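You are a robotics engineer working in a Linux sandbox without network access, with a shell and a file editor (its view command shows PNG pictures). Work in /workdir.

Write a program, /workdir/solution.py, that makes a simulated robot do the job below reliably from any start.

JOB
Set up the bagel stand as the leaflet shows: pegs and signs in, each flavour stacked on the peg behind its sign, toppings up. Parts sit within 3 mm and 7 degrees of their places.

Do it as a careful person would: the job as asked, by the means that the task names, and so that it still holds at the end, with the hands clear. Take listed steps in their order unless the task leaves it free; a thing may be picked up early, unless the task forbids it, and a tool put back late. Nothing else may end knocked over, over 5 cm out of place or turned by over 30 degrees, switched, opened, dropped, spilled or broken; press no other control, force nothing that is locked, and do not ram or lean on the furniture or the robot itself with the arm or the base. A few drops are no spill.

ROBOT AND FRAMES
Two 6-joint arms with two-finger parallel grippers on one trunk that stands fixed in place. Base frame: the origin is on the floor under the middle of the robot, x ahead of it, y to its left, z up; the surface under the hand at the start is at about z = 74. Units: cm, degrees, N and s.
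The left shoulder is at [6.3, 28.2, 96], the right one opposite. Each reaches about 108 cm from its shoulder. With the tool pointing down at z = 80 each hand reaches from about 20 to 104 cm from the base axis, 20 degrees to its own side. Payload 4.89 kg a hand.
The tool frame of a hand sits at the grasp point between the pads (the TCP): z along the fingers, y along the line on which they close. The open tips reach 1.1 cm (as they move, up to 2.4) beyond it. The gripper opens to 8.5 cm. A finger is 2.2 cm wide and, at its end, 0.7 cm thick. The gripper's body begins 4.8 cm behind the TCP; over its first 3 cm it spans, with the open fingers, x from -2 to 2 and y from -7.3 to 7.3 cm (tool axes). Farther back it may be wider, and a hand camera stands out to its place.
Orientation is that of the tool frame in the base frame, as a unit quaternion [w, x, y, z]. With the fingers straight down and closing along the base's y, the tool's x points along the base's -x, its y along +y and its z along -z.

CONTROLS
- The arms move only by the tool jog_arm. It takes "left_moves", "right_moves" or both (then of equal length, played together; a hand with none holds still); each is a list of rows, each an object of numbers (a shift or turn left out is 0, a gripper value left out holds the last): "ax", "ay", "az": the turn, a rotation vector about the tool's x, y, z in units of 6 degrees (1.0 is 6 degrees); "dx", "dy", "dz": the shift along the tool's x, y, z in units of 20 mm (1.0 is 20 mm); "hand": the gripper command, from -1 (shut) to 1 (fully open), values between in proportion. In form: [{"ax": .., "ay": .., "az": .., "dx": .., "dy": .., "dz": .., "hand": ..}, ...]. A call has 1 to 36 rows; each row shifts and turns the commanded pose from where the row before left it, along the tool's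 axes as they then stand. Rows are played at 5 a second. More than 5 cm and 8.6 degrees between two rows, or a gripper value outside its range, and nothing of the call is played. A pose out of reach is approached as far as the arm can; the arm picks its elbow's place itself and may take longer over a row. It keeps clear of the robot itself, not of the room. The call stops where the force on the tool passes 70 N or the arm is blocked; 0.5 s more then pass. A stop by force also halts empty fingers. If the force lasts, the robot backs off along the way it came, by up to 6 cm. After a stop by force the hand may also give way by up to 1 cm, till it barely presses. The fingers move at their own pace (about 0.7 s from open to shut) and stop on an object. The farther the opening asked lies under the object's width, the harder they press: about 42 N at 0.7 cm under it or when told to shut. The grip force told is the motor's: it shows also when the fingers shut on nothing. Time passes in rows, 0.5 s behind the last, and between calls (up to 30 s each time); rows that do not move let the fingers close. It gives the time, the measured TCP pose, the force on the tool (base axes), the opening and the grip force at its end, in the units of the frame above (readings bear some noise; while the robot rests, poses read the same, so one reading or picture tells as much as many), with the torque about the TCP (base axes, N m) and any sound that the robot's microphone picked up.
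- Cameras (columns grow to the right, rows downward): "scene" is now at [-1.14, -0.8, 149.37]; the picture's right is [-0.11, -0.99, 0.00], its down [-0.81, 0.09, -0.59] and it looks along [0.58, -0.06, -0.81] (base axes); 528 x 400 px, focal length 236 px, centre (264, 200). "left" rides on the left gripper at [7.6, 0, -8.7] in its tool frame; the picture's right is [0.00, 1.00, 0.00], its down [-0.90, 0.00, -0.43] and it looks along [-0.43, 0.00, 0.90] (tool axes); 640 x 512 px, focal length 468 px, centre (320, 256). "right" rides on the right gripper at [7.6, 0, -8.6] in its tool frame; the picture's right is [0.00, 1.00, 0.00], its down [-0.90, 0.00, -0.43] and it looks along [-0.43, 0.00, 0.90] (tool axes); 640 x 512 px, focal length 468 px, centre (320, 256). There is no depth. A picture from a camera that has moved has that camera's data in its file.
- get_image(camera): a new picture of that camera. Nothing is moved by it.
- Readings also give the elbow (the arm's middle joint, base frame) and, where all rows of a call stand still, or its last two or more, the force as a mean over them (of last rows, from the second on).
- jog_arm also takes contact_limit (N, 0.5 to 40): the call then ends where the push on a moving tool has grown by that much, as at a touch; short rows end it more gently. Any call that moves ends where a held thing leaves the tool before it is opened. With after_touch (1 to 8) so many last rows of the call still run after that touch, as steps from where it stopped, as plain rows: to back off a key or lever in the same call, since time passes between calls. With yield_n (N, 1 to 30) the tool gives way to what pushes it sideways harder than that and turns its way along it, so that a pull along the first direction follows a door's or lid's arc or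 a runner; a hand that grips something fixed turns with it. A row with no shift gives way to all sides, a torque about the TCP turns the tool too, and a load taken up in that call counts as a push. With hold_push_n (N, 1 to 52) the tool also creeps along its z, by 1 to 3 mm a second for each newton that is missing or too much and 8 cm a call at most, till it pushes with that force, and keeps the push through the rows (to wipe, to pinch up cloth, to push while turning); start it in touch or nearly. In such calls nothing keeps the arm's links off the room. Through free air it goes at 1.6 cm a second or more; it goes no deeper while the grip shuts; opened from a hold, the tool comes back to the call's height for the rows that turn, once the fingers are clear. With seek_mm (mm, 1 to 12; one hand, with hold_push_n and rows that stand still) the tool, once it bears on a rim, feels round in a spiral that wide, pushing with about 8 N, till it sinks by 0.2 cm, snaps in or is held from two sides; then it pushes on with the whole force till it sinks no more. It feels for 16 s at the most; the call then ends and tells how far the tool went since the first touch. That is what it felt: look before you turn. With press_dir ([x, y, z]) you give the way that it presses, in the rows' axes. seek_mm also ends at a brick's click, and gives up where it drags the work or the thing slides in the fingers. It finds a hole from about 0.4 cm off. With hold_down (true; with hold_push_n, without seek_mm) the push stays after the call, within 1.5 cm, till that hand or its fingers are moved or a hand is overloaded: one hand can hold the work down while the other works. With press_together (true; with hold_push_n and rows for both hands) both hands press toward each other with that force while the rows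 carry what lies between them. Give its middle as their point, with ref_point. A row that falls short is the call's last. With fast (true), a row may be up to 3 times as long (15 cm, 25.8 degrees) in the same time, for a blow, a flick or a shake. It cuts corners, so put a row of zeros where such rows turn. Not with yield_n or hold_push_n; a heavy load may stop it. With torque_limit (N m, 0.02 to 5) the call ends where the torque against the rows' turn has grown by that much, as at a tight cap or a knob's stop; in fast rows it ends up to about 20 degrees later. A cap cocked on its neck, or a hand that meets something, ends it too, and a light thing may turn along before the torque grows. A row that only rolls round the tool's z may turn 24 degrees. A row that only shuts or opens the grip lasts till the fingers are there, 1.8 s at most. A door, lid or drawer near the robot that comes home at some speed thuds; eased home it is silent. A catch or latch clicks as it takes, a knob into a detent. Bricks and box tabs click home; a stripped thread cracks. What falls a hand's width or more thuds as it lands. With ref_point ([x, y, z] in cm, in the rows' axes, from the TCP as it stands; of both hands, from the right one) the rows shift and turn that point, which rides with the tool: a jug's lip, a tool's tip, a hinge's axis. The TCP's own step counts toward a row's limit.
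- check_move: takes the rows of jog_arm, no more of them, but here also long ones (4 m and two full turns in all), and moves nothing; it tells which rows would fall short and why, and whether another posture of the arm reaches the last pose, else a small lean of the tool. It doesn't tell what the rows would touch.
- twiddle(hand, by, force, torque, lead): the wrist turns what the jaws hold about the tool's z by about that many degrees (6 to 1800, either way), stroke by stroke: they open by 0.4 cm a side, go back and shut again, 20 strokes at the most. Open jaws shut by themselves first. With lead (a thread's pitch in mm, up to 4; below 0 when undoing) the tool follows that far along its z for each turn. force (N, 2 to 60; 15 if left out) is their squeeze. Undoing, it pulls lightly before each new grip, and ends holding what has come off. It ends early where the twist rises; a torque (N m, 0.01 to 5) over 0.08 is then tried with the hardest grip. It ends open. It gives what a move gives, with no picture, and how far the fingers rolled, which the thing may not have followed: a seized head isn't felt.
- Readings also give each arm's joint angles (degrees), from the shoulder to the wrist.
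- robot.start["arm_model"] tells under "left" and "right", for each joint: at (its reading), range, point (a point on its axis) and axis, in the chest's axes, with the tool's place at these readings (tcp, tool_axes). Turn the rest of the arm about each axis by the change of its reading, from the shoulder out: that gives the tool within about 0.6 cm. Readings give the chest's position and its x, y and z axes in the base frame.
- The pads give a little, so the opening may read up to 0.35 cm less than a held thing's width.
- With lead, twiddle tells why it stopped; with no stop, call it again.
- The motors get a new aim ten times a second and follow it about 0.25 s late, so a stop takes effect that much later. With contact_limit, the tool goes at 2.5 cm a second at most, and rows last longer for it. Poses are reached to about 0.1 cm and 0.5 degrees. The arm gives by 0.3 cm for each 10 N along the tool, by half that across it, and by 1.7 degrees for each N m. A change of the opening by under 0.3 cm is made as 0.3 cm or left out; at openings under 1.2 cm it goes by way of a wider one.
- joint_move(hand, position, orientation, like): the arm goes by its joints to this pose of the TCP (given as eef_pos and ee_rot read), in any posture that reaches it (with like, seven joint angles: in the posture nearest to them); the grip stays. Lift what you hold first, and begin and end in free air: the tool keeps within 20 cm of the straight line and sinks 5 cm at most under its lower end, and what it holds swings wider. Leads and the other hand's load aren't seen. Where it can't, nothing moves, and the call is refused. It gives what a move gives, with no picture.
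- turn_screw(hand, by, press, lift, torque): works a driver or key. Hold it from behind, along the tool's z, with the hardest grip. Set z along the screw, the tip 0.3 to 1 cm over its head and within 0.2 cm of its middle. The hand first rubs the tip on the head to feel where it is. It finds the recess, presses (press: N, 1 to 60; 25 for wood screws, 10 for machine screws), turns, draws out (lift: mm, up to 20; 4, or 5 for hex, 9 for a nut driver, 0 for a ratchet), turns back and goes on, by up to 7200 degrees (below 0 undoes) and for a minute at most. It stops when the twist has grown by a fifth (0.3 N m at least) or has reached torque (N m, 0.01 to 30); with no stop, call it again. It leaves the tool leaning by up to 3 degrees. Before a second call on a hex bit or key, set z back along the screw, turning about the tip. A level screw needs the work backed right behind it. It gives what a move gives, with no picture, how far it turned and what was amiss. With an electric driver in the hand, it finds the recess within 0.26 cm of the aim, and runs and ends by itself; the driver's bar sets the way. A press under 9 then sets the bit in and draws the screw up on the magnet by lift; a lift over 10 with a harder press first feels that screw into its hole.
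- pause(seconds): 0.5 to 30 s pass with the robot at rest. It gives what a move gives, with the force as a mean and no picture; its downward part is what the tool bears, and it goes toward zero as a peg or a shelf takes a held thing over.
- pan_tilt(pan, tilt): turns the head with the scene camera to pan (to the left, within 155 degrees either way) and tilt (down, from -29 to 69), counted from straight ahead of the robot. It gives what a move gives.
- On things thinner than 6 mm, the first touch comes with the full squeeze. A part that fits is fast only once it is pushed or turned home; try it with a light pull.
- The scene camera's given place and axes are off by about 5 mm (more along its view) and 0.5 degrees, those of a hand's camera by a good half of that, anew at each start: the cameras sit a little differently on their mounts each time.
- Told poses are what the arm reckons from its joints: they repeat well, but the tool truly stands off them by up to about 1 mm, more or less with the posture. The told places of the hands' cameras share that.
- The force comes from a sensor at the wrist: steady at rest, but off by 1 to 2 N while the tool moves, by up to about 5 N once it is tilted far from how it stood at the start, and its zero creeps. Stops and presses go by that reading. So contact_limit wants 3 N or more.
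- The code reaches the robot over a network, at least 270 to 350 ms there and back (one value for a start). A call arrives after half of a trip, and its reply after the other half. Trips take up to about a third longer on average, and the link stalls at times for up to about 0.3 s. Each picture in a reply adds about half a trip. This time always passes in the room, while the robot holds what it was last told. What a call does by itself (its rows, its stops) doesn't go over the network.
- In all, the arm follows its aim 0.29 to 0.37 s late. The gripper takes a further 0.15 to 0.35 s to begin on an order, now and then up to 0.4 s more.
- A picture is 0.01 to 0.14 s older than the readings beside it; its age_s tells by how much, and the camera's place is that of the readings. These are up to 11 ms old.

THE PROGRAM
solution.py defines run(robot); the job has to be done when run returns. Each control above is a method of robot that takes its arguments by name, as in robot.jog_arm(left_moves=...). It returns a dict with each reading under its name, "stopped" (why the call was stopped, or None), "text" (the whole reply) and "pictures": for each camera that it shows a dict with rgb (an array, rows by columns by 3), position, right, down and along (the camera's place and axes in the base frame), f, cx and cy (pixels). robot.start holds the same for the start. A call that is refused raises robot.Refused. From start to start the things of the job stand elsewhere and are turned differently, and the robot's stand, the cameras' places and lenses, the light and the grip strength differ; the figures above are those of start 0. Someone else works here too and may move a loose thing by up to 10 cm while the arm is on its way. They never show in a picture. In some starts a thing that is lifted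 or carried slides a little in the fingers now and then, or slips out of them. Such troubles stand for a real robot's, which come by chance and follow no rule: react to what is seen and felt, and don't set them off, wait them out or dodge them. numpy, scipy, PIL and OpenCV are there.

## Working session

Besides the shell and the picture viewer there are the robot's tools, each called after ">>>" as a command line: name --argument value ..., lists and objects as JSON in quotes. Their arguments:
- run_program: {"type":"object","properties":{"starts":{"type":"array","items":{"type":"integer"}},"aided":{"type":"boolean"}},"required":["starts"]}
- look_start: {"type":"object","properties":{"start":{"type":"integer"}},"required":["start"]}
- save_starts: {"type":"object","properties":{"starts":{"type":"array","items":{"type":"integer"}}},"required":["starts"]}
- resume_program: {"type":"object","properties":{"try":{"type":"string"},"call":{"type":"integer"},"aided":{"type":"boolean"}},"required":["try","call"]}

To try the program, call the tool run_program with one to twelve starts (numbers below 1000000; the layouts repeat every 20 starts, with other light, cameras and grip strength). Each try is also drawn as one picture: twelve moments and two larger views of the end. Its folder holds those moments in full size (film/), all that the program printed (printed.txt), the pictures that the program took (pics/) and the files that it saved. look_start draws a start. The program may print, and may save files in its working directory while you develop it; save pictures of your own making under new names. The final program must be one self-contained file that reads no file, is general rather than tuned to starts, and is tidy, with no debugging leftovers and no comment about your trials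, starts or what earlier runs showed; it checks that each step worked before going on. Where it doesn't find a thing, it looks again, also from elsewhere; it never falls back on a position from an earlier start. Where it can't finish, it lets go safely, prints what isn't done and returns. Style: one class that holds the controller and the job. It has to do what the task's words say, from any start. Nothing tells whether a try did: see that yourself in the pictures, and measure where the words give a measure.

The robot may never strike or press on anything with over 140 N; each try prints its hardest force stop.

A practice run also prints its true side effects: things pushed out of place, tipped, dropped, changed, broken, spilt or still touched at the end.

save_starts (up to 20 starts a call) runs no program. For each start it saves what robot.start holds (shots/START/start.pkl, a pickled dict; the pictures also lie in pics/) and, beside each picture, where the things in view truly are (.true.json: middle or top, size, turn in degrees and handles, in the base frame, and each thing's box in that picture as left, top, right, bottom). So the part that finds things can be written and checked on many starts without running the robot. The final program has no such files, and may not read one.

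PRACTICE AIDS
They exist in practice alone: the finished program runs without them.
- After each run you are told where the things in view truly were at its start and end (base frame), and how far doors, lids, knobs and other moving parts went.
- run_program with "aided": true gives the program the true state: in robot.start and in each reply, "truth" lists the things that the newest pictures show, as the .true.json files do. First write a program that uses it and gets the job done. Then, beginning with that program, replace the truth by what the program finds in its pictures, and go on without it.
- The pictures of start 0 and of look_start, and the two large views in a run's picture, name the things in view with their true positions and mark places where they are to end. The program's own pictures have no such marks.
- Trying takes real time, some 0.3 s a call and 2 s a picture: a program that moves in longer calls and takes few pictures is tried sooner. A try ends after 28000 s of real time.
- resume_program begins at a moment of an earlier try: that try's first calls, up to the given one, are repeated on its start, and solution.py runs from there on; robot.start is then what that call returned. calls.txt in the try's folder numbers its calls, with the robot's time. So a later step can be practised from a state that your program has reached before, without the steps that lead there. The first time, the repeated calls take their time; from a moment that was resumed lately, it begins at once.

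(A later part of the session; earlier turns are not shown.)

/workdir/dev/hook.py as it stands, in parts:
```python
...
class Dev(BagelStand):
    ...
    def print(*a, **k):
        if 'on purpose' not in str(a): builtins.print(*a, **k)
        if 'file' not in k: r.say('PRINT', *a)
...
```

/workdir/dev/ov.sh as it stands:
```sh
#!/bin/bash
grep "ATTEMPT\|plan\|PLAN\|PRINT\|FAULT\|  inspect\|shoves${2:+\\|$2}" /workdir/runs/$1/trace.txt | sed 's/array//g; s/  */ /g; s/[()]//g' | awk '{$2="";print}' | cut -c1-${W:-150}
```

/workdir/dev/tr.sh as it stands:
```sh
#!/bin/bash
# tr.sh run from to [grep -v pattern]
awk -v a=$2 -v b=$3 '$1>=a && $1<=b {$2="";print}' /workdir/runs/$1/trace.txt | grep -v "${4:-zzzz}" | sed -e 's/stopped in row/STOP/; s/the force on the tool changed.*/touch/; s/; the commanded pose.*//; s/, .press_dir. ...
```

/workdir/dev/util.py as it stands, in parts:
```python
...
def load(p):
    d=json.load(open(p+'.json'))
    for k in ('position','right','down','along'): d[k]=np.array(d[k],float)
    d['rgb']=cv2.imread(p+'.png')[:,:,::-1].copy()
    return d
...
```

View /workdir/view/s.png

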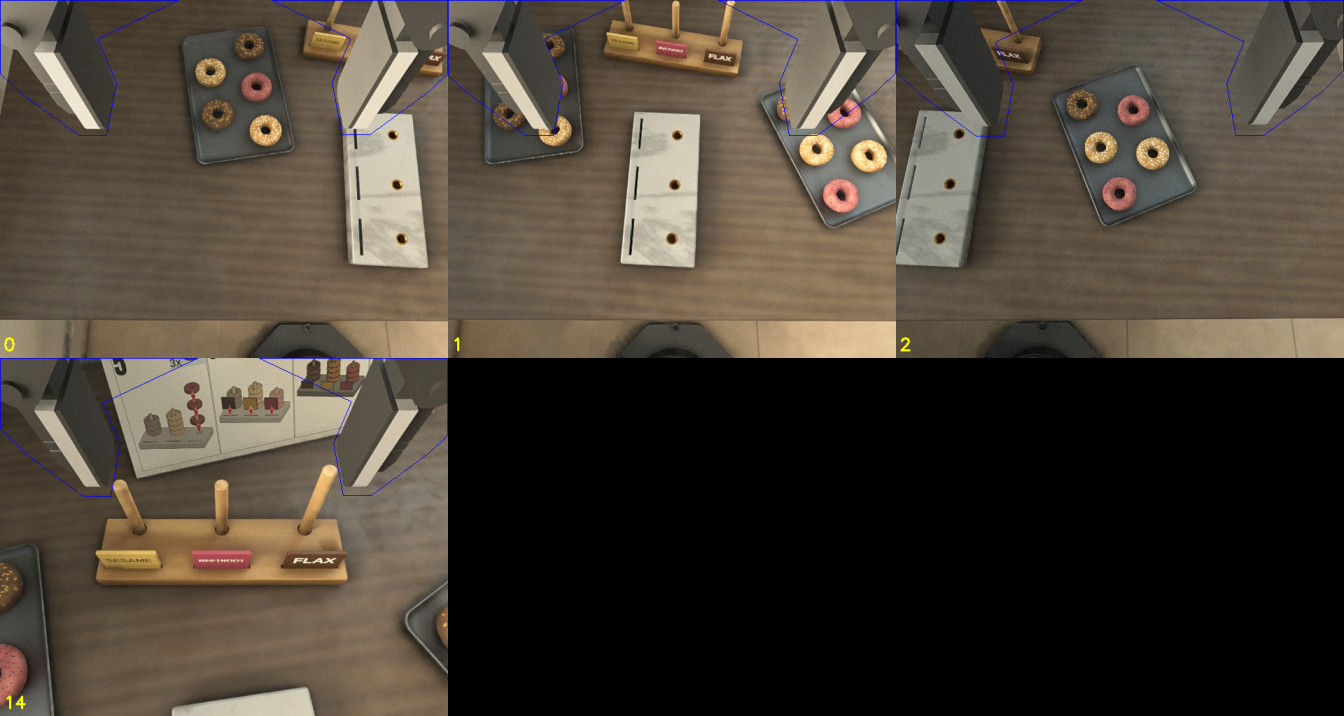

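```bash
cd /workdir; W=200 dev/tr.sh 030_start8 36 66 | head -70; cd dev; D=0 python3 rp.py 0.5 030_start8:18,19,20,21,22,23; python3 - <<'P'
import pickle
L=pickle.load(open('/workdir/runs/030_start8/log.pkl','rb'))
for i in range(16,60):
    print(i,L[i]['n'],[(t['name'],t['centre'],t.get('tilt')) for t in L[i]['truth'] or [] if 'short' in t['name']])
P
```

```text
36  plan left 1.99 seat [ 86.1 8.38 81.74 0. 0. -0. -25.64] [ 63.53 -0.66 82.14 0. 0. -0. -22.89]
37  jog l 10 [86.13 8.48 92.89] w 2.99 0.1 F [ 0.3 0.2 -0.4]
38  look 16 left approach
38  match short peg approach 0.80 moved [-0.07 0.08 -0. ] [ 0. -0. -0.] err [ 0.03 -0.14 0. ] tilt 0
39  jog l 3 [86.13 8.56 87.03] w 2.99 0.0 F [ 0.4 0. -0.5]
40  look 17 left approach
40  match short peg approach 0.87 moved [-0.04 0.02 -0. ] [ 0. -0. -0.] err [-0.01 -0.13 0. ] tilt 0
41  jog l 11 [86.02 8.6 81.69] w 2.99 0.2 F [ 0.5 -0.1 -0.2] {'contact_limit': 5}
42  look 18 left approach
42  match short peg approach 0.80 moved [-0.06 0.01 -0. ] [-0. 0. -0.] err [-0.07 -0.12 0. ] tilt 0
43  jog l 5 [86.02 8.6 81.7 ] w 1.19 39.7 F [0.4 0.2 0.1]
44  jog l 4 [86.01 8.59 84.27] w 1.19 39.2 F [ 0.7 -0.3 -1.3]
45  jog l 19 [63.6 -0.58 84.46] w 2.77 0.0 F [-0.2 0.2 -0.4]
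45  FAULT drop at row 17 [63.53 -0.65 81.96]
49  jog l 5 [63.61 -0.57 84.48] w 2.77 0.0 F [ 0.2 0.1 -0.8]
50  jog l 3 [63.61 -0.56 86.43] w 2.77 0.0 F [ 0.3 -0.1 -1.1]
51  jog l 2 [63.57 -0.56 92.53] w 2.77 0.1 F [ 0.3 0.2 -0.5]
52  jog l 18 [67.57 4.68 93.13] w 8.53 0.1 F [ 0.2 -0.4 -0.7]
53  look 19 left view<front_views<verify
53  match base check_base 1.00 moved [-0. 0. -0.] [-0. -0. -0.2] err [ 0.04 -0.11 -0. ] tilt 0
54  jog l 13 [60.03 5.02 93.09] w 8.53 0.1 F [-0.5 0. -0.8]
55  look 20 left view<front_views<verify
55  match base check_base 1.00 moved [-0.03 -0.01 0. ] [-0. 0. 0.1] err [ 0.01 -0.12 0. ] tilt 0
55  match short peg occupant 0.00 moved [-0.05 0.03 0. ] [0. 0.1 0. ] err [-20.86 -0.36 0.4 ] tilt 0
56  jog l 9 [ 62.46 -0.06 106.86] w 8.53 0.1 F [ 0.8 -0.3 -1.5]
57  look 21 left view<sightings<search
57  detect rack [21] 0.91 [82.2 -0.2 74.9] 0.69 [ 89.3 -10.8 74.9] 0.65 [82.7 2.9 74.9]
57  detect tray [21] 0.41 [57.8 24. 74.6] 0.41 [61.4 29.2 74.6] 0.39 [65.9 25.3 74.6]
57  detect leaflet [21] 0.49 [ 66.8 -19.2 76. ] 0.48 [ 90.1 -12.8 76. ] 0.45 [ 79.7 -30.4 76. ]
57  detect short peg [21] 0.88 [ 75.9 -10.3 79.3] 0.87 [82.3 -0.9 78.3] 0.87 [ 75.8 -10.2 79.5]
58  jog l 17 [ 41.91 50.07 105.83] w 8.53 0.1 F [ 1.1 0.1 -0.7]
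59  jog r 18 [72.97 -3.9 94.95] w 8.53 0.0 F [-0.6 0.4 -0.2]
60  look 22 right view<inspect<search
61  jog r 14 [ 69.79 -11.83 95.25] w 8.53 0.2 F [-0.1 0.3 -0.1]
62  look 23 right view<inspect<search
63  look 24 right view<inspect<search
64  jog r 14 [ 76.41 -17.38 94.96] w 8.53 0.1 F [-0.1 -0.1 -0.8]
65  look 25 right view<inspect<search
65  match rack inspect 0.97 moved [-0.01 0.01 0. ] [0. 0. 0.1]
65  detect short peg [22, 23, 24, 25] 0.50 [77.8 -3.6 76.3] 0.47 [76.5 -8.5 77. ] 0.43 [78.5 -3.9 76.6]
65  match short peg inspect 0.54 moved [ 0.25 -0.24 -0.4 ] [ 5.4 -0.1 5.2] err [-6.27 -3.57 -3.27] tilt 0
65  match short peg inspect 0.58 moved [ 0.22 -0.35 -0.63] [11.5 -2. 3.7] err [-6.05 -3.92 -3.9 ] tilt 0
65  match short peg inspect 0.52 moved [ 0.07 -0.31 -0.04] [-5.9 -0.9 -2.6] err [-7.72 -8.53 -2.19] tilt 0
65  match short peg inspect 0.59 moved [ 0.06 -0.25 -0.33] [-4.3 1.9 -2.8] err [-7.66 -8.78 -2.52] tilt 0
65  match short peg inspect 0.43 moved [-0.06 -0.14 -0.08] [0. 0.2 0.4] err [-5.85 -3.72 -2.65] tilt 0
65  match short peg inspect 0.43 moved [-0. -0.16 0.11] [-2.4 0.3 0. ] err [-5.85 -3.88 -2.54] tilt 0
65  inspect short peg [ 75.88 -10.31 79.34] -> None
66  jog r 24 [78.82 5.34 93.8 ] w 8.53 0.0 F [0.2 0.3 0.2]
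16 38 [('short peg', [84.3, -0.3, 79.2], 0), ('short peg', [86.0, 8.6, 79.2], 0)]
17 40 [('short peg', [84.3, -0.3, 79.2], 0), ('short peg', [86.0, 8.6, 79.2], 0)]
18 42 [('short peg', [84.3, -0.3, 79.2], 0), ('short peg', [86.0, 8.6, 79.2], 0)]
19 53 [('short peg', [84.3, -0.3, 79.2], 0), ('short peg', [32.9, -32.5, 0.6], 90)]
20 55 [('short peg', [84.3, -0.3, 79.2], 0), ('short peg', [32.9, -32.5, 0.6], 90)]
21 57 [('short peg', [84.3, -0.3, 79.2], 0), ('short peg', [32.9, -32.5, 0.6], 90)]
22 60 [('short peg', [84.3, -0.3, 79.2], 0), ('short peg', [32.9, -32.5, 0.6], 90)]
23 62 [('short peg', [84.3, -0.3, 79.2], 0), ('short peg', [32.9, -32.5, 0.6], 90)]
24 63 [('short peg', [84.3, -0.3, 79.2], 0), ('short peg', [32.9, -32.5, 0.6], 90)]
25 65 [('short peg', [84.3, -0.3, 79.2], 0), ('short peg', [32.9, -32.5, 0.6], 90)]
26 67 [('short peg', [84.3, -0.3, 79.2], 0), ('short peg', [32.9, -32.5, 0.6], 90)]
27 69 [('short peg', [84.3, -0.3, 79.2], 0), ('short peg', [32.9, -32.5, 0.6], 90)]
28 70 [('short peg', [84.3, -0.3, 79.2], 0), ('short peg', [32.9, -32.5, 0.6], 90)]
29 72 [('short peg', [84.3, -0.3, 79.2], 0), ('short peg', [32.9, -32.5, 0.6], 90)]
30 74 [('short peg', [84.3, -0.3, 79.2], 0), ('short peg', [32.9, -32.5, 0.6], 90)]
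31 76 [('short peg', [84.3, -0.3, 79.2], 0), ('short peg', [32.9, -32.5, 0.6], 90)]
32 77 [('short peg', [84.3, -0.3, 79.2], 0), ('short peg', [32.9, -32.5, 0.6], 90)]
33 79 [('short peg', [84.3, -0.3, 79.2], 0), ('short peg', [32.9, -32.5, 0.6], 90)]
34 81 [('short peg', [84.3, -0.3, 79.2], 0), ('short peg', [32.9, -32.5, 0.6], 90)]
35 84 [('short peg', [84.3, -0.3, 79.2], 0), ('short peg', [32.9, -32.5, 0.6], 90)]
36 86 [('short peg', [84.3, -0.3, 79.2], 0), ('short peg', [32.9, -32.5, 0.6], 90)]
37 87 [('short peg', [84.3, -0.3, 79.2], 0), ('short peg', [32.9, -32.5, 0.6], 90)]
38 89 [('short peg', [84.3, -0.3, 79.2], 0), ('short peg', [32.9, -32.5, 0.6], 90)]
39 91 [('short peg', [84.3, -0.3, 79.2], 0), ('short peg', [32.9, -32.5, 0.6], 90)]
40 93 [('short peg', [84.3, -0.3, 79.2], 0), ('short peg', [32.9, -32.5, 0.6], 90)]
41 95 [('short peg', [84.3, -0.3, 79.2], 0), ('short peg', [32.9, -32.5, 0.6], 90)]
42 97 [('short peg', [84.3, -0.3, 79.2], 0), ('short peg', [32.9, -32.5, 0.6], 90)]
43 99 [('short peg', [84.3, -0.3, 79.2], 0), ('short peg', [32.9, -32.5, 0.6], 90)]
44 101 [('short peg', [84.3, -0.3, 79.2], 0), ('short peg', [32.9, -32.5, 0.6], 90)]
45 103 [('short peg', [84.3, -0.3, 79.2], 0), ('short peg', [32.9, -32.5, 0.6], 90)]
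46 104 [('short peg', [84.3, -0.3, 79.2], 0), ('short peg', [32.9, -32.5, 0.6], 90)]
47 106 [('short peg', [84.3, -0.3, 79.2], 0), ('short peg', [32.9, -32.5, 0.6], 90)]
48 108 [('short peg', [84.3, -0.3, 79.2], 0), ('short peg', [32.9, -32.5, 0.6], 90)]
49 110 [('short peg', [84.3, -0.3, 79.2], 0), ('short peg', [32.9, -32.5, 0.6], 90)]
50 111 [('short peg', [84.3, -0.3, 79.2], 0), ('short peg', [32.9, -32.5, 0.6], 90)]
51 113 [('short peg', [84.3, -0.3, 79.2], 0), ('short peg', [32.9, -32.5, 0.6], 90)]
52 115 [('short peg', [84.3, -0.3, 79.2], 0), ('short peg', [32.9, -32.5, 0.6], 90)]
53 116 [('short peg', [84.3, -0.3, 79.2], 0), ('short peg', [32.9, -32.5, 0.6], 90)]
54 118 [('short peg', [84.3, -0.3, 79.2], 0), ('short peg', [32.9, -32.5, 0.6], 90)]
55 119 [('short peg', [84.3, -0.3, 79.2], 0), ('short peg', [32.9, -32.5, 0.6], 90)]
56 120 [('short peg', [84.3, -0.3, 79.2], 0), ('short peg', [32.9, -32.5, 0.6], 90)]
57 123 [('short peg', [84.3, -0.3, 79.2], 0), ('short peg', [32.9, -32.5, 0.6], 90)]
58 126 [('short peg', [84.3, -0.3, 79.2], 0), ('short peg', [32.9, -32.5, 0.6], 90)]
59 128 [('short peg', [84.3, -0.3, 79.2], 0), ('short peg', [32.9, -32.5, 0.6], 90)]
```

View /workdir/view/s.png

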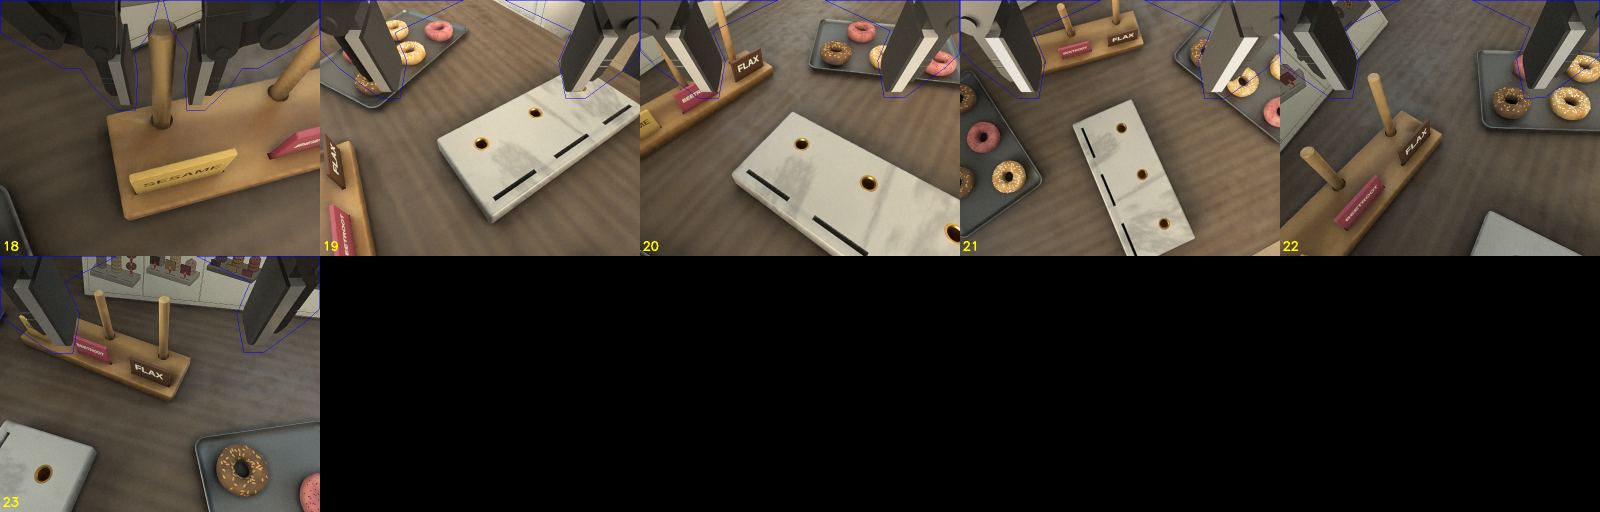

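```bash
cd /workdir; W=170 dev/tr.sh 030_start8 962 992 | head -50; W=150 dev/ov.sh 030_start8 | sed -n 120,175p | grep -v "inspect short"; cat dev/u23.py
```

```text
962  plan right 9.02 ASIDE [ 47.95 -13.32 76.17 -11.97 58.79 0. 11.51] [ 45.77 -14.3 77.38 -27.5 -47.63 0. -30. ]
963  jog r 14 [ 55.39 -11.81 80.59] w 6.59 0.2 F [0.5 2. 0.6]
964  look 435 right approach
964  match flax bagel approach 0.92 moved [-0.06 0.04 -0. ] [ 0. -0. 0.] err [-0.11 -0.07 0. ] tilt 180
965  jog r 4 [ 50.32 -12.8 77.66] w 6.59 0.1 F [0.9 1.9 0. ]
966  look 436 right approach
966  match flax bagel approach 0.80 moved [ 0.03 -0.04 -0. ] [-0. 0. -0.] err [-0.08 -0.12 0. ] tilt 180
966  top flax bagel p93 0.018 seen 1.00 halves 18 21 z [-0. 0. -1.]
967  jog r 6 [ 47.91 -13.39 76.27] w 6.59 0.0 F [1.3 1.8 0.2] {'contact_limit': 5}
968  look 437 right approach
968  match flax bagel approach 0.69 moved [0.02 0.01 0. ] [-0. 0. -0.] err [-0.06 -0.11 0. ] tilt 180
969  jog r 5 [ 47.91 -13.4 76.28] w 5.51 0.4 F [0.8 2. 0.5]
972  jog r 5 [ 47.91 -13.4 76.28] w 5.9 0.1 F [1. 2. 0.3]
973  jog r 5 [ 47.93 -13.39 76.19] w 5.65 0.2 F [0.6 1.9 0.4] STOP 5 (right hand): the held thing left the tool
974  jog r 5 [ 47.94 -13.39 76.2 ] w 5.36 0.1 F [0.7 1.9 0.3]
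977  jog r 5 [ 47.94 -13.39 76.2 ] w 5.87 0.1 F [0.5 2. 0.2]
978  jog r 5 [ 47.94 -13.39 76.21] w 5.33 1.7 F [0.9 1.5 0.3]
979  jog r 4 [ 47.93 -13.4 78.75] w 5.33 1.3 F [ 0.6 1.7 -0.2]
980  jog r 22 [ 45.78 -14.32 79.46] w 5.33 1.3 F [1.2 3.6 1.9]
981  jog r 5 [ 45.76 -14.32 77.44] w 5.33 1.3 F [0.8 3.7 2. ] {'contact_limit': 5}
982  jog r 5 [ 45.76 -14.32 77.44] w 6.34 0.1 F [1.1 4. 2.2]
983  jog r 3 [ 44.36 -13.5 78.57] w 6.34 0.1 F [1.2 3.6 1.3]
984  jog r 2 [ 40.05 -11.06 82.01] w 6.34 0.1 F [1.2 4.2 1.3]
985  jog r 11 [43.64 -8.77 92.67] w 8.53 0.1 F [1.1 2.1 0.4]
986  look 438 right view<inspect<attempt
987  jog r 14 [ 41.04 -16.94 93.01] w 8.53 0.1 F [ 1.5 2.8 -0.2]
988  look 439 right view<inspect<attempt
989  jog r 7 [ 49.08 -14.31 94.03] w 8.53 0.0 F [ 1. 1.6 -0.4]
990  look 440 right view<inspect<attempt
991  jog r 10 [ 45.72 -17.88 93.89] w 8.53 0.0 F [1.3 2.6 0.5]
992  look 441 right view<inspect<attempt
992  match rack inspect 0.07 moved [0.2 0.1 0. ] [-0. 0. 0.1]
992  detect flax bagel [438, 439, 440, 441] 0.93 [ 45. -14.1 75. ] 0.93 [ 45. -14.1 75. ] 0.93 [ 45. -14.1 75. ]
992  match flax bagel inspect 0.95 moved [ 0. 0.01 -0. ] [-1.3 -0.2 0. ] err [-0. -0.12 0.04] tilt 0
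992  match flax bagel inspect 0.95 moved [-0. 0. 0.] [-0.3 -0. 0. ] err [-0. -0.11 0.04] tilt 0
992  match flax bagel level 0.95 moved [ 0. -0. 0.] [-0. 0. -0.] err [-0. -0.11 0. ] tilt 0
992  top flax bagel p93 0.109 seen 1.00 halves 83 96 z [0. 0. 1.]
992  inspect flax bagel [ 46.99 -15.04 77.05] -> (array([ 45. , -14.11, 75. ]), array([-0., -0., 1.]), 'err [-0. -0.11 0. ] tilt 0')
992  ATTEMPT flax bagel [-8.8 2. 6.3]
1127  inspect sesame bagel [50.02 17.9 75.08] -> [50.04, 17.94, 75. ], [ 0., 0., -1.], 'err [ 0.04 -0.06 0. ] tilt 180'
1127  ATTEMPT sesame bagel [0. 2. 4.3]
1128  plan left 7.91 ASIDE [50.04 17.94 76.18 -0. -0. 0. -6.63] [45.52 19.48 76.33 0. -0. 0. -0. ]
1163  inspect sesame bagel [45.43 19.51 75.12] -> [45.34, 19.5 , 75. ], [ 0., -0., -1.], 'err [ 0.04 -0.1 0. ] tilt 180'
1163  ATTEMPT sesame bagel [0. 2. 4.3]
1164  plan left 7.98 ASIDE [45.34 19.5 76.18 -0. -0. 0. -0.89] [45.52 20.98 76.33 0. -0. 0. 0. ]
1201  inspect sesame bagel [45.45 20.98 75.16] -> [45.42, 20.97, 75. ], [-0., 0., -1.], 'err [ 0.02 -0.13 0. ] tilt 180'
1201  ATTEMPT sesame bagel [0. 2. 4.3]
1202  plan left 8.51 ASIDE [ 45.27 21.06 76.37 6.31 10.2 -0. -31.75] [45.29 23.98 76.57 0. 10. -0. -0. ]
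1233  inspect sesame bagel [45.58 24.02 75.18] -> [45.57, 24. , 75. ], [-0., 0., -1.], 'err [-0.03 -0.1 0. ] tilt 180'
1233  ATTEMPT sesame bagel [0. 2. 4.3]
1234  plan left 8.21 ASIDE [45.57 24. 76.18 0. -0. 0. -3.63] [48.52 22.48 76.33 0. -0. 0. 0. ]
1269  inspect sesame bagel [48.45 22.46 75.22] -> [48.46, 22.44, 75. ], [-0., 0., -1.], 'err [-0.04 -0.16 0. ] tilt 180'
1269  ATTEMPT sesame bagel [0. 2. 4.3]
1270  plan left 7.79 ASIDE [48.46 22.44 76.18 0. -0. 0. 0.41] [47.02 20.98 76.33 0. -0. 0. 0. ]
1307  inspect sesame bagel [47.07 20.99 75.16] -> [47.05, 20.97, 75. ], [-0., -0., -1.], 'err [ 0.05 -0.13 0. ] tilt 180'
1307  ATTEMPT sesame bagel [0. 2. 4.3]
1308  plan left 8.44 ASIDE [ 47.05 20.97 76.18 0. -0. 0. -59.95] [ 48.52 17.98 76.33 0. -0. 0. -60. ]
1331  inspect sesame bagel [48.52 18.02 75.19] -> [48.54, 18.05, 75. ], [ 0., -0., -1.], 'err [ 0.04 -0.15 0. ] tilt 180'
1331  ATTEMPT sesame bagel [0. 2. 4.3]
1332  plan left 7.94 ASIDE [48.54 18.05 76.18 0. -0. 0. 23.2 ] [48.52 19.48 76.33 0. -0. 0. 30. ]
1355  inspect sesame bagel [48.5 19.51 75.2 ] -> [48.49, 19.43, 75. ], [-0., -0., -1.], 'err [-0.01 -0.07 0. ] tilt 180'
1355  ATTEMPT flax sign [-8.8 -4.4 2. ]
1356  plan left 2.91 seat [ 78.23 -8.44 78.93 0. 0. -0. -10.98] [ 63.84 5.68 79.33 -0. -0. 0. -93.09]
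1365  FAULT drop at row 22 [63.81 5.61 80.45]
1385  inspect flax sign [63.97 8.96 78.02] -> [64.39, 9.01, 75.44], [0. , 0.8 , 0.59], 'err [-0.01 -0.09 -0.06] tilt 53'
1385  ATTEMPT flax sign [-8.8 -4.4 2. ]
1385  NO PLAN
1385  shoves flax sign 116 left [59.61 9.9 76.46 0. -0. 0. -1.67] [64.64 10.9 76.46]
1404  inspect flax sign [64.25 9.02 76.83] -> [64.46, 9.03, 75.45], [ 0. , -0.81, 0.58], 'err [-0.04 -0.07 -0.05] tilt 54'
1404  ATTEMPT flax sign [-8.8 -4.4 2. ]
1404  NO PLAN
1404  shoves flax sign 117 right [59.7 10. 76.49 0. -0. 0. -2.66] [64.75 10.92 76.49]
1424  inspect flax sign [68.55 9.5 74.2 ] -> [68.54, 9.49, 74.2 ], [0., 1., 0.], 'err [ 0.04 -0.11 0. ] tilt 90'
1424  ATTEMPT flax sign [-8.8 -4.4 2. ]
1425  plan left 3.06 ASIDE [ 68.46 8.78 76.06 7.46 -0.78 0. -95.96] [ 46.22 -15.42 76.28 5. 8.66 -0. -30. ]
1447  inspect flax sign [ 45.44 -14.96 74.3 ] -> [ 45.48, -14.92, 74.2 ], [-0., 1., 0.], 'err [-0.02 -0.12 0. ] tilt 90'
1447  ATTEMPT flax sign [-8.8 -4.4 2. ]
1449  plan left 11.64 seat [ 46.98 -15.78 76.2 18.65 32.53 -0. -29.83] [ 63.94 7.74 79.03 -52.43 2.72 0. -92.97]
1488  ATTEMPT sesame sign [ 0. -4.4 2. ]
1489  plan left 1.78 seat [ 81.76 9.26 78.93 0. 0. -0. -10.54] [ 55.04 6.17 79.33 -0. -0. 0. -93.16]
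1498  FAULT drop at row 15 [55.06 6.13 79.76]
1518  inspect sesame sign [56.33 6.07 78.22] -> [56.17, 6.13, 78.36], [-0.46, -0.04, 0.89], 'err [-0.03 -0.07 0.06] tilt 27'
1518  ATTEMPT sesame sign [ 0. -4.4 2. ]
1519  plan left 2.26 seat [ 55.23 6.13 80.16 0.2 -27.5 0. -94.03] [ 55.05 6.24 79.33 -0. -0. 0. -92.75]
1552  ATTEMPT beetroot sign [ 8.8 -4.4 2. ]
1553  plan left 1.70 seat [ 79.94 0.41 78.93 0. 0. -0. -10.95] [ 46.27 6.66 79.33 -0. 0. 0. -92.86]
1562  FAULT drop at row 24 [46.28 6.69 79.67]
1582  inspect beetroot sign [45.95 8.72 78.7 ] -> [46.31, 10.52, 74.2 ], [0., 1., 0.], 'err [ 0.01 -0.08 0. ] tilt 90'
1582  ATTEMPT beetroot sign [ 8.8 -4.4 2. ]
1583  plan left 3.86 ASIDE [ 46.27 9.8 76.06 7.49 -0.38 0. -92.91] [ 47.45 -15.71 76.28 8.66 5. -0. -60. ]
1605  inspect beetroot sign [ 47. -15.01 74.31] -> [ 47.02, -14.96, 74.2 ], [ 0., -1., 0.], 'err [ 0.02 -0.06 0. ] tilt 90'
1605  ATTEMPT beetroot sign [ 8.8 -4.4 2. ]
1607  plan left 1.85 ASIDE [ 47.72 -16.17 75.93 -0. -0. 0. -59.99] [ 46.77 -14.22 76.08 0. -0. 0. -30. ]
1629  inspect beetroot sign [ 45.62 -13.55 74.18] -> [ 45.62, -13.52, 74.2 ], [ 0., -1., 0.], 'err [ 0.02 -0.12 0. ] tilt 90'
1629  ATTEMPT beetroot sign [ 8.8 -4.4 2. ]
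from rp import *
def relean(S):
    for t in S.loose('leaflet'):
        p=S.chain(t.pose,(-np.array([0,6.,14]),np.eye(3))); lean=S.turn(-LEAFLET_LEAN*X); t.size=np.array(LEAFLET_ROOM); t.pose=S.chain(p,(lean@LEAFLET_MIDDLE,lean))
if __name__=='__main__':
  for name,n,kind in (('028_start6',583,'sesame sign'),('028_start6',400,'sesame sign'),('028_start6',470,'sesame sign'),('028_start9',236,'flax sign')):
    R=Run(name); i=[k for k,e in enumerate(R.log) if e['n']>=n][0]; R.V(i); S=R.S; relean(S)
    part=S.loose(kind)[0]; seat=[s for s in S.seats() if s.kind==kind][0]
    print(name,part.pose[1][:,2])
    for p in S.plans(part,seat)[:4]: print(' ',p.hand,'%.1f'%p.cost,S.split(p.hand,p.pick),S.split(p.hand,p.goal))
  R=Run('028_start3')
  for i in (131,132,133,143):
    v=R.V(i); p=R.S.find_base(v); print(i,p and (p[0]-R.S.base.pose[0],R.S.angles(p[1]@R.S.base.pose[1].T)))
```

```bash
cd /workdir; W=160 dev/ov.sh 030_start1 | grep -v "^.*-> None" | head -150
```

```text
35  ATTEMPT short peg [-8.8 2. 4.3]
36  plan left 1.20 seat [ 68.51 9.54 81.74 0. 0. -0. -14.78] [ 55.48 -4.64 82.14 -0. -0. 0. -16.3 ]
55  ATTEMPT long peg [0. 2. 5.3]
56  plan left 1.25 seat [ 68.49 -8.47 83.74 0. -0. 0. -29.78] [ 46.76 -5.16 84.14 -0. -0. 0. -25.9 ]
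73  ATTEMPT short peg [8.8 2. 4.3]
74  plan left 1.14 seat [ 68.51 0.52 81.74 0. 0. -0. -29.78] [ 37.98 -5.81 82.14 -0. -0. 0. -35.89]
93  ATTEMPT flax bagel [-8.8 2. 2.3]
94  plan left 3.46 seat [64.61 22.4 76.86 -8.54 34.97 0. 13.72] [55.88 -4.45 79.06 -8.78 34.91 0. 14.11]
113  FAULT drop at row 19 [55.44 -4.57 86.06]
134  inspect flax bagel [54.85 -1.33 78.34] -> [54.9 , -1.35, 77.6 ], [-0., 0., 1.], 'err [ 0.1 0.05 -0. ] tilt 0'
134  ATTEMPT flax bagel [-8.8 2. 2.3]
135  plan left 3.79 seat [ 55.06 -1.03 79.06 -32.08 16.33 0. 63.03] [ 55.81 -4.36 79.06 -20.2 29.8 0. 34.14]
163  ATTEMPT flax bagel [-8.8 2. 4.3]
164  plan left 1.07 seat [56.06 35.3 76.58 -0. 0. 0. 14.51] [55.47 -4.55 80.78 -0. -0. 0. -5.89]
186  FAULT drop at row 22 [55.52 -4.55 86.14]
207  inspect flax bagel [59.17 5.05 81.56] -> [59.99, 6.02, 76.59], [ 0.97, 0.22, -0.07], 'err [ 0.19 0.02 -0.01] tilt 90'
207  ATTEMPT flax bagel [-8.8 2. 4.3]
208  plan left 8.02 seat [ 59.43 5.54 77.51 25.52 -29.43 0. -106.19] [ 55.06 -3.65 80.19 -53.55 -27.05 0. -63.2 ]
225  inspect flax bagel [60.01 5.95 75.68] -> [59.97, 6.04, 76.8 ], [1., 0., 0.], 'err [0.17 0.04 0.2 ] tilt 90'
225  ATTEMPT flax bagel [-8.8 2. 4.3]
226  plan left 11.50 seat [ 59.28 5.69 77.69 18.88 -36.85 0. -103.76] [ 54.95 -3.72 80.19 -49.68 -33.65 0. -55.89]
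239  inspect flax bagel [60.14 6. 74.96] -> [59.95, 6.02, 76.7 ], [ 0.89, 0.46, -0.01], 'err [0.15 0.02 0.1 ] tilt 90'
239  ATTEMPT flax bagel [-8.8 2. 4.3]
240  plan left 14.24 seat [ 59.4 5.59 77.65 22.55 -28.3 0. -106.06] [ 54.98 -3.69 80.19 -51.03 -31.56 0. -58.27]
257  inspect flax bagel [60.61 5.79 75.72] -> [59.96, 6.03, 76.8 ], [-0., -1., 0.], 'err [0.16 0.03 0.2 ] tilt 90'
257  ATTEMPT flax bagel [-8.8 2. 4.3]
258  plan left 4.77 ASIDE [ 59.37 6.14 77.82 -5.63 -30.02 0. 69.11] [ 49.7 13.96 76.7 -47.63 27.5 0. 60. ]
289  inspect flax bagel [49.14 13.02 76.07] -> [49.47, 13.46, 75. ], [-0., 0., 1.], 'err [ 0.17 -0.04 0. ] tilt 0'
289  ATTEMPT flax bagel [-8.8 2. 4.3]
290  plan left 1.00 seat [ 49.47 13.46 76.18 0. 0. -0. -20.58] [ 55.52 -4.56 80.78 -0. -0. 0. -25.89]
324  ATTEMPT flax bagel [-8.8 2. 6.3]
326  plan right 2.51 seat [ 63.29 -21.57 76.77 -10.55 5.72 0. 61.54] [55.4 -4.69 82.97 -9.72 7.04 0. 54.1 ]
335  FAULT drop at row 17 [55.56 -4.51 86.11]
356  inspect flax bagel [ 56.68 -10.37 76.11] -> [ 56.69, -10.33, 76.07], [ 0.67, -0.01, -0.74], 'err [ 0.09 0.07 -0.13] tilt 139'
356  ATTEMPT flax bagel [-8.8 2. 6.3]
358  plan left 7.14 ASIDE [ 56.83 -9.97 77.18 -17.88 6.94 0. -90.3 ] [ 48.18 12.28 77.46 47.63 27.5 -0. -60. ]
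394  inspect flax bagel [47.66 13.05 76.84] -> [49.46, 11.08, 75. ], [-0., -0., 1.], 'err [ 0.16 -0.02 0. ] tilt 0'
394  ATTEMPT flax bagel [-8.8 2. 6.3]
395  plan left 1.01 seat [ 49.46 11.08 76.18 0. 0. -0. -29.17] [ 55.47 -4.51 82.78 -0. -0. 0. -26.12]
422  ATTEMPT sesame bagel [0. 2. 2.3]
423  plan left 3.26 seat [ 48.96 30.21 76.86 -10.77 34.35 0. 17.4 ] [ 47.03 -5.03 79.06 -14.69 32.87 0. 24.08]
444  ATTEMPT sesame bagel [0. 2. 4.3]
445  plan left 3.38 seat [64.24 31.52 76.86 -3.6 35.82 0. 5.75] [47.07 -5.15 81.06 -2.57 35.91 0. 4.09]
456  FAULT drop at row 23 [46.71 -5.18 88.1 ]
467  ATTEMPT sesame bagel [0. 2. 4.3]
468  plan left 3.41 seat [ 47.16 -5.74 81.06 9.35 34.63 -0. -16.07] [ 47.08 -5.28 81.04 9.85 34.63 -0. -15.88]
493  ATTEMPT sesame bagel [0. 2. 6.3]
495  plan right 1.57 seat [ 53.69 -33.29 76.58 -0. -0. 0. -40.23] [46.73 -5.17 82.78 -0. -0. 0. 4.1 ]
519  FAULT drop at row 18 [46.69 -5.17 88.09]
540  inspect sesame bagel [ 48.29 -11.1 76.26] -> [ 48.37, -11.19, 76.09], [ 0.57, 0.26, -0.78], 'err [ 0.07 0.01 -0.01] tilt 144'
540  ATTEMPT sesame bagel [0. 2. 6.3]
541  plan right 10.28 ASIDE [ 48.63 -11.52 77.19 16.5 12.99 -0. 67.65] [ 46.47 15.05 76.25 -21.65 12.5 0. 60. ]
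554  PRINT sesame bagel: the sesame bagel did not come along
570  inspect sesame bagel [ 48.18 -11.24 76.08] -> [ 48.13, -11.23, 76.11], [-0.46, -0.44, -0.77], 'err [ 0.13 -0.03 0.01] tilt 143'
570  ATTEMPT sesame bagel [0. 2. 6.3]
571  plan right 9.93 ASIDE [ 48.11 -11.99 77.02 39.82 -1.27 0. -71.82] [38.72 17.62 76.33 0. -0. 0. 60. ]
610  inspect sesame bagel [38.74 17.61 75.02] -> [38.9 , 17.72, 75. ], [-0., -0., -1.], 'err [0.1 0.02 0. ] tilt 180'
610  ATTEMPT sesame bagel [0. 2. 6.3]
611  plan left 8.66 ASIDE [38.71 17.73 76.37 0.69 11.98 -0. -3.31] [36.98 17.62 76.57 0. 10. -0. 0. ]
642  inspect sesame bagel [37.22 17.61 75.24] -> [37.18, 17.62, 75. ], [-0., 0., -1.], 'err [ 0.08 0.02 -0. ] tilt 180'
642  ATTEMPT sesame bagel [0. 2. 6.3]
643  plan left 9.10 ASIDE [ 37.03 17.72 76.37 6.45 10.12 -0. -32.51] [ 37.01 14.74 76.57 5. 8.66 -0. -30. ]
674  inspect sesame bagel [37.25 14.56 75.27] -> [37.27, 14.61, 75. ], [-0., -0., -1.], 'err [0.17 0.01 0. ] tilt 180'
674  ATTEMPT sesame bagel [0. 2. 6.3]
675  plan left 8.59 ASIDE [ 37.27 14.61 76.18 0. 0. -0. -25.83] [ 40.22 13.12 76.33 0. -0. 0. -30. ]
708  inspect sesame bagel [40.21 13.11 75.21] -> [40.19, 13.18, 75. ], [ 0., -0., -1.], 'err [ 0.09 -0.02 -0. ] tilt 180'
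708  ATTEMPT sesame bagel [0. 2. 6.3]
709  plan left 8.10 ASIDE [ 40.19 13.18 76.18 0. 0. -0. -29.83] [ 38.72 13.12 76.33 0. -0. 0. -30. ]
740  inspect sesame bagel [38.74 13.12 75.2 ] -> [38.72, 13.17, 75. ], [ 0., -0., -1.], 'err [ 0.12 -0.03 0. ] tilt 180'
740  ATTEMPT sesame bagel [0. 2. 6.3]
741  plan left 8.28 ASIDE [38.72 13.17 76.18 0. 0. -0. 2.69] [40.22 16.12 76.33 0. -0. 0. 0. ]
768  inspect sesame bagel [40.24 16.09 75.11] -> [40.21, 16.1 , 75. ], [-0., -0., -1.], 'err [0.11 0. 0. ] tilt 180'
768  ATTEMPT sesame bagel [0. 2. 6.3]
769  plan left 8.27 ASIDE [40.21 16.1 76.18 0. 0. -0. -7.11] [40.22 16.12 76.33 0. -0. 0. 0. ]
802  inspect sesame bagel [40.2 16.11 75.15] -> [40.15, 16.11, 75. ], [-0., -0., -1.], 'err [ 0.15 0.01 -0. ] tilt 180'
802  ATTEMPT beetroot bagel [8.8 2. 2.3]
803  plan left 3.40 seat [ 56.55 25.96 76.86 35.07 8.13 -0. -76.95] [ 38.02 -6.09 79.06 34.95 8.63 -0. -76.13]
814  FAULT drop at row 21 [37.89 -5.73 86.11]
835  inspect beetroot bagel [38.75 -4.31 77.43] -> [38.61, -4.22, 79.15], [ 0.83, -0.55, -0.05], 'err [ 0.11 -0.12 -0.05] tilt 90'
835  ATTEMPT beetroot bagel [8.8 2. 2.3]
837  plan right 9.08 seat [ 38.39 -3.25 79.78 -56.15 -13.12 0. 91.31] [ 37.32 -5.55 78.56 -12.06 -33.92 0. -19.57]
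862  ATTEMPT beetroot bagel [8.8 2. 4.3]
863  plan right 1.09 seat [ 61.94 -30.44 76.58 -0. -0. 0. -37.19] [37.97 -5.78 80.78 -0. -0. 0. 3.87]
882  FAULT drop at row 19 [37.95 -5.77 86.1 ]
905  inspect beetroot bagel [35.94 -4.51 78.12] -> [38.05, -7.2 , 81.15], [ 0.07, -0.99, 0.08], 'err [-0.05 -1.4 3.55] tilt 0'
905  ATTEMPT beetroot bagel [8.8 2. 4.3]
906  plan right 5.09 seat [ 38.45 -8.18 81.69 58.62 23.57 -0. -90.56] [ 37.48 -5.65 80.68 -5.04 -23.46 0. -12.13]
979  ATTEMPT beetroot bagel [8.8 2. 4.3]
980  plan right 2.43 seat [ 46.76 -27.2 76.77 4.85 10.98 -0. -23.83] [37.75 -5.73 80.97 1.29 11.93 -0. -6.18]
1000  PRINT beetroot bagel: the beetroot bagel slipped out
1020  inspect beetroot bagel [38.35 -4.43 81.56] -> [37.77, -4.93, 83.48], [0.69, 0.2 , 0.69], 'err [ 0.17 -0.03 -0.02] tilt 43'
1020  ATTEMPT beetroot bagel [8.8 2. 4.3]
1021  plan right 2.27 seat [ 37.67 -4.08 84.3 -45.96 -5.28 0. 46.55] [37.95 -5.75 80.78 -0. -0. 0. 40.29]
1057  inspect beetroot bagel [39.49 -4.64 79.51] -> [38.3 , -5.22, 83.62], [ 0.23, -0.75, 0.62], 'err [0.1 0.08 0.02] tilt 47'
1057  ATTEMPT beetroot bagel [8.8 2. 4.3]
1058  plan right 2.55 seat [ 38.37 -4.3 84.35 -51.61 3.73 0. 75.87] [37.94 -5.76 80.78 -0. -0. 0. 61.25]
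1095  inspect beetroot bagel [39.2 -4.5 81.28] -> [38.49, -4.76, 83.77], [0.69, 0.52, 0.5 ], 'err [0.09 0.04 0.07] tilt 57'
1095  ATTEMPT beetroot bagel [8.8 2. 4.3]
1096  plan right 2.75 seat [ 38.96 -3.86 84.36 -53.21 27.47 0. 42.69] [37.94 -5.77 80.78 -0. -0. 0. 40.73]
1145  inspect beetroot bagel [ 38.32 -12.6 75.51] -> [ 38.39, -12.6 , 75. ], [ 0., 0., -1.], 'err [ 0.49 -6.8 -2.6 ] tilt 0'
1145  ATTEMPT beetroot bagel [8.8 2. 4.3]
1149  plan right 10.37 ASIDE [ 38.34 -12.78 76.37 -11.5 3.41 0. 73.47] [ 36.99 -43.83 76.57 0. 10. -0. 0. ]
1172  inspect beetroot bagel [ 37.25 -43.87 75.2 ] -> [ 37.25, -43.84, 75. ], [ 0., -0., -1.], 'err [ -0.65 -38.04 -2.6 ] tilt 0'
1172  ATTEMPT beetroot bagel [8.8 2. 4.3]
1173  plan right 9.97 ASIDE [ 37.57 -44.01 76.46 16.94 31.76 -0. -28.08] [ 37.51 -44. 76.65 17.5 30.31 -0. -30. ]
1208  inspect beetroot bagel [ 37.23 -43.85 75.16] -> [ 37.29, -43.76, 75. ], [ 0., 0., -1.], 'err [ -0.61 -37.96 -2.6 ] tilt 0'
1208  ATTEMPT beetroot bagel [8.8 2. 4.3]
1209  plan right 10.08 ASIDE [ 37.36 -43.76 76.46 1.21 23.97 -0. -2.88] [ 37.32 -42.33 76.64 0. 25. -0. 0. ]
1234  inspect beetroot bagel [ 37.18 -42.35 75.26] -> [ 37.13, -42.28, 75. ], [-0., 0., -1.], 'err [ -0.77 -36.48 -2.6 ] tilt 0'
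1234  ATTEMPT flax sign [-8.8 -4.4 2. ]
1235  plan right 2.21 seat [63.88 -8.49 78.93 -0. 0. 0. -0.2 ] [ 55.07 1.81 79.33 0. -0. 0. -86.13]
1260  ATTEMPT sesame sign [ 0. -4.4 2. ]
1262  plan left 2.00 seat [64.03 9.58 78.93 -0. 0. 0. -0.01] [ 46.35 1.16 79.33 -0. -0. 0. -85.82]
1313  inspect sesame sign [52.17 13.18 76.87] -> [52.04, 12.91, 74.2 ], [-0., -1., -0.], 'err [0.14 0.01 0. ] tilt 90'
1313  ATTEMPT sesame sign [ 0. -4.4 2. ]
1314  plan left 5.82 seat [ 50.59 12.71 76.22 4.09 -29.72 0. 7.84] [ 46.1 3.23 78.77 -59.84 -4.32 0. 94.13]
1332  ATTEMPT beetroot sign [ 8.8 -4.4 2. ]
1333  plan left 1.47 seat [63.9 0.56 78.93 -0. 0. 0. -0.29] [ 37.47 0.58 79.33 -0. -0. 0. -85.87]
1370  ATTEMPT sesame bagel [0. 2. 6.3]
1371  plan left 8.12 ASIDE [40.15 16.11 76.18 0. 0. -0. 20.11] [41.68 16.17 76.33 0. -0. 0. 0. ]
1402  inspect sesame bagel [41.69 16.18 75.15] -> [41.69, 16.22, 75. ], [-0., -0., -1.], 'err [ 0.19 0.02 -0. ] tilt 180'
1402  ATTEMPT sesame bagel [0. 2. 6.3]
1403  plan left 8.20 ASIDE [ 41.69 16.22 76.18 0. 0. -0. -38.02] [40.18 17.67 76.33 0. -0. 0. 0. ]
1436  inspect sesame bagel [40.2 17.69 75.19] -> [40.15, 17.72, 75. ], [ 0., 0., -1.], 'err [ 0.15 0.02 -0. ] tilt 180'
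1436  ATTEMPT sesame bagel [0. 2. 6.3]
1437  plan left 8.69 ASIDE [ 40. 17.83 76.37 7.35 9.49 -0. -37.74] [38.44 14.67 76.57 0. 10. -0. 0. ]
1470  inspect sesame bagel [38.62 14.63 75.21] -> [38.69, 14.63, 75. ], [ 0., 0., -1.], 'err [0.09 0.03 0. ] tilt 180'
1470  ATTEMPT sesame bagel [0. 2. 6.3]
1471  plan left 8.55 ASIDE [38.52 14.55 76.37 -5.4 10.72 0. 26.73] [36.94 13.17 76.57 0. 10. -0. 0. ]
1502  inspect sesame bagel [37.2 13.17 75.22] -> [37.23, 13.16, 75. ], [ 0., -0., -1.], 'err [ 0.13 -0.04 0. ] tilt 180'
1502  ATTEMPT sesame bagel [0. 2. 6.3]
1503  plan left 8.82 ASIDE [ 37.23 13.16 76.18 0. 0. -0. -56.87] [ 37.18 13.17 76.33 0. -0. 0. -30. ]
1540  inspect sesame bagel [37.17 13.17 75.13] -> [37.2 , 13.18, 75. ], [-0., -0., -1.], 'err [ 0.1 -0.02 0. ] tilt 180'
1540  ATTEMPT sesame bagel [0. 2. 6.3]
1541  plan left 8.34 ASIDE [ 37.2 13.18 76.18 0. 0. -0. -85.92] [ 37.18 11.67 76.33 0. -0. 0. -60. ]
1572  inspect sesame bagel [37.16 11.65 75.14] -> [37.17, 11.71, 75. ], [-0., 0., -1.], 'err [0.17 0.01 0. ] tilt 180'
1572  ATTEMPT sesame bagel [0. 2. 6.3]
1573  plan left 8.01 ASIDE [ 37.17 11.71 76.18 0. 0. -0. -21.92] [ 40.18 13.17 76.33 0. -0. 0. -30. ]
1608  inspect sesame bagel [40.22 13.16 75.13] -> [40.19, 13.21, 75. ], [ 0., -0., -1.], 'err [0.19 0.01 0. ] tilt 180'
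1608  ATTEMPT sesame bagel [0. 2. 6.3]
1609  plan left 8.33 ASIDE [ 40.19 13.21 76.18 0. 0. -0. -62.88] [ 38.68 13.17 76.33 0. -0. 0. -90. ]
1638  inspect sesame bagel [38.65 13.16 75.14] -> [38.7 , 13.22, 75. ], [-0., 0., -1.], 'err [0.1 0.02 0. ] tilt 180'
1638  ATTEMPT sesame bagel [0. 2. 6.3]
1639  plan left 8.37 ASIDE [38.7 13.22 76.18 0. 0. -0. 56.73] [43.18 16.17 76.33 0. -0. 0. 0. ]
1666  inspect sesame bagel [43.21 16.18 75.12] -> [43.19, 16.2 , 75. ], [-0., 0., -1.], 'err [ 0.09 -0. -0. ] tilt 180'
1666  ATTEMPT beetroot bagel [8.8 2. 4.3]
1669  plan right 10.92 ASIDE [ 37.31 -42.59 76.46 31.14 18.07 -0. -59.87] [ 37.35 -42.62 76.65 30.31 17.5 -0. -60. ]
1700  inspect beetroot bagel [ 37.21 -42.32 75.19] -> [ 37.29, -42.22, 75. ], [ 0., 0., -1.], 'err [ -0.21 -36.12 -2.6 ] tilt 0'
1700  ATTEMPT beetroot bagel [8.8 2. 4.3]
1701  plan right 10.37 ASIDE [ 37.44 -43.13 76.17 59.2 9.75 -0. -80.65] [ 37.18 -42.38 77.38 -55. 0. 0. -90. ]
```

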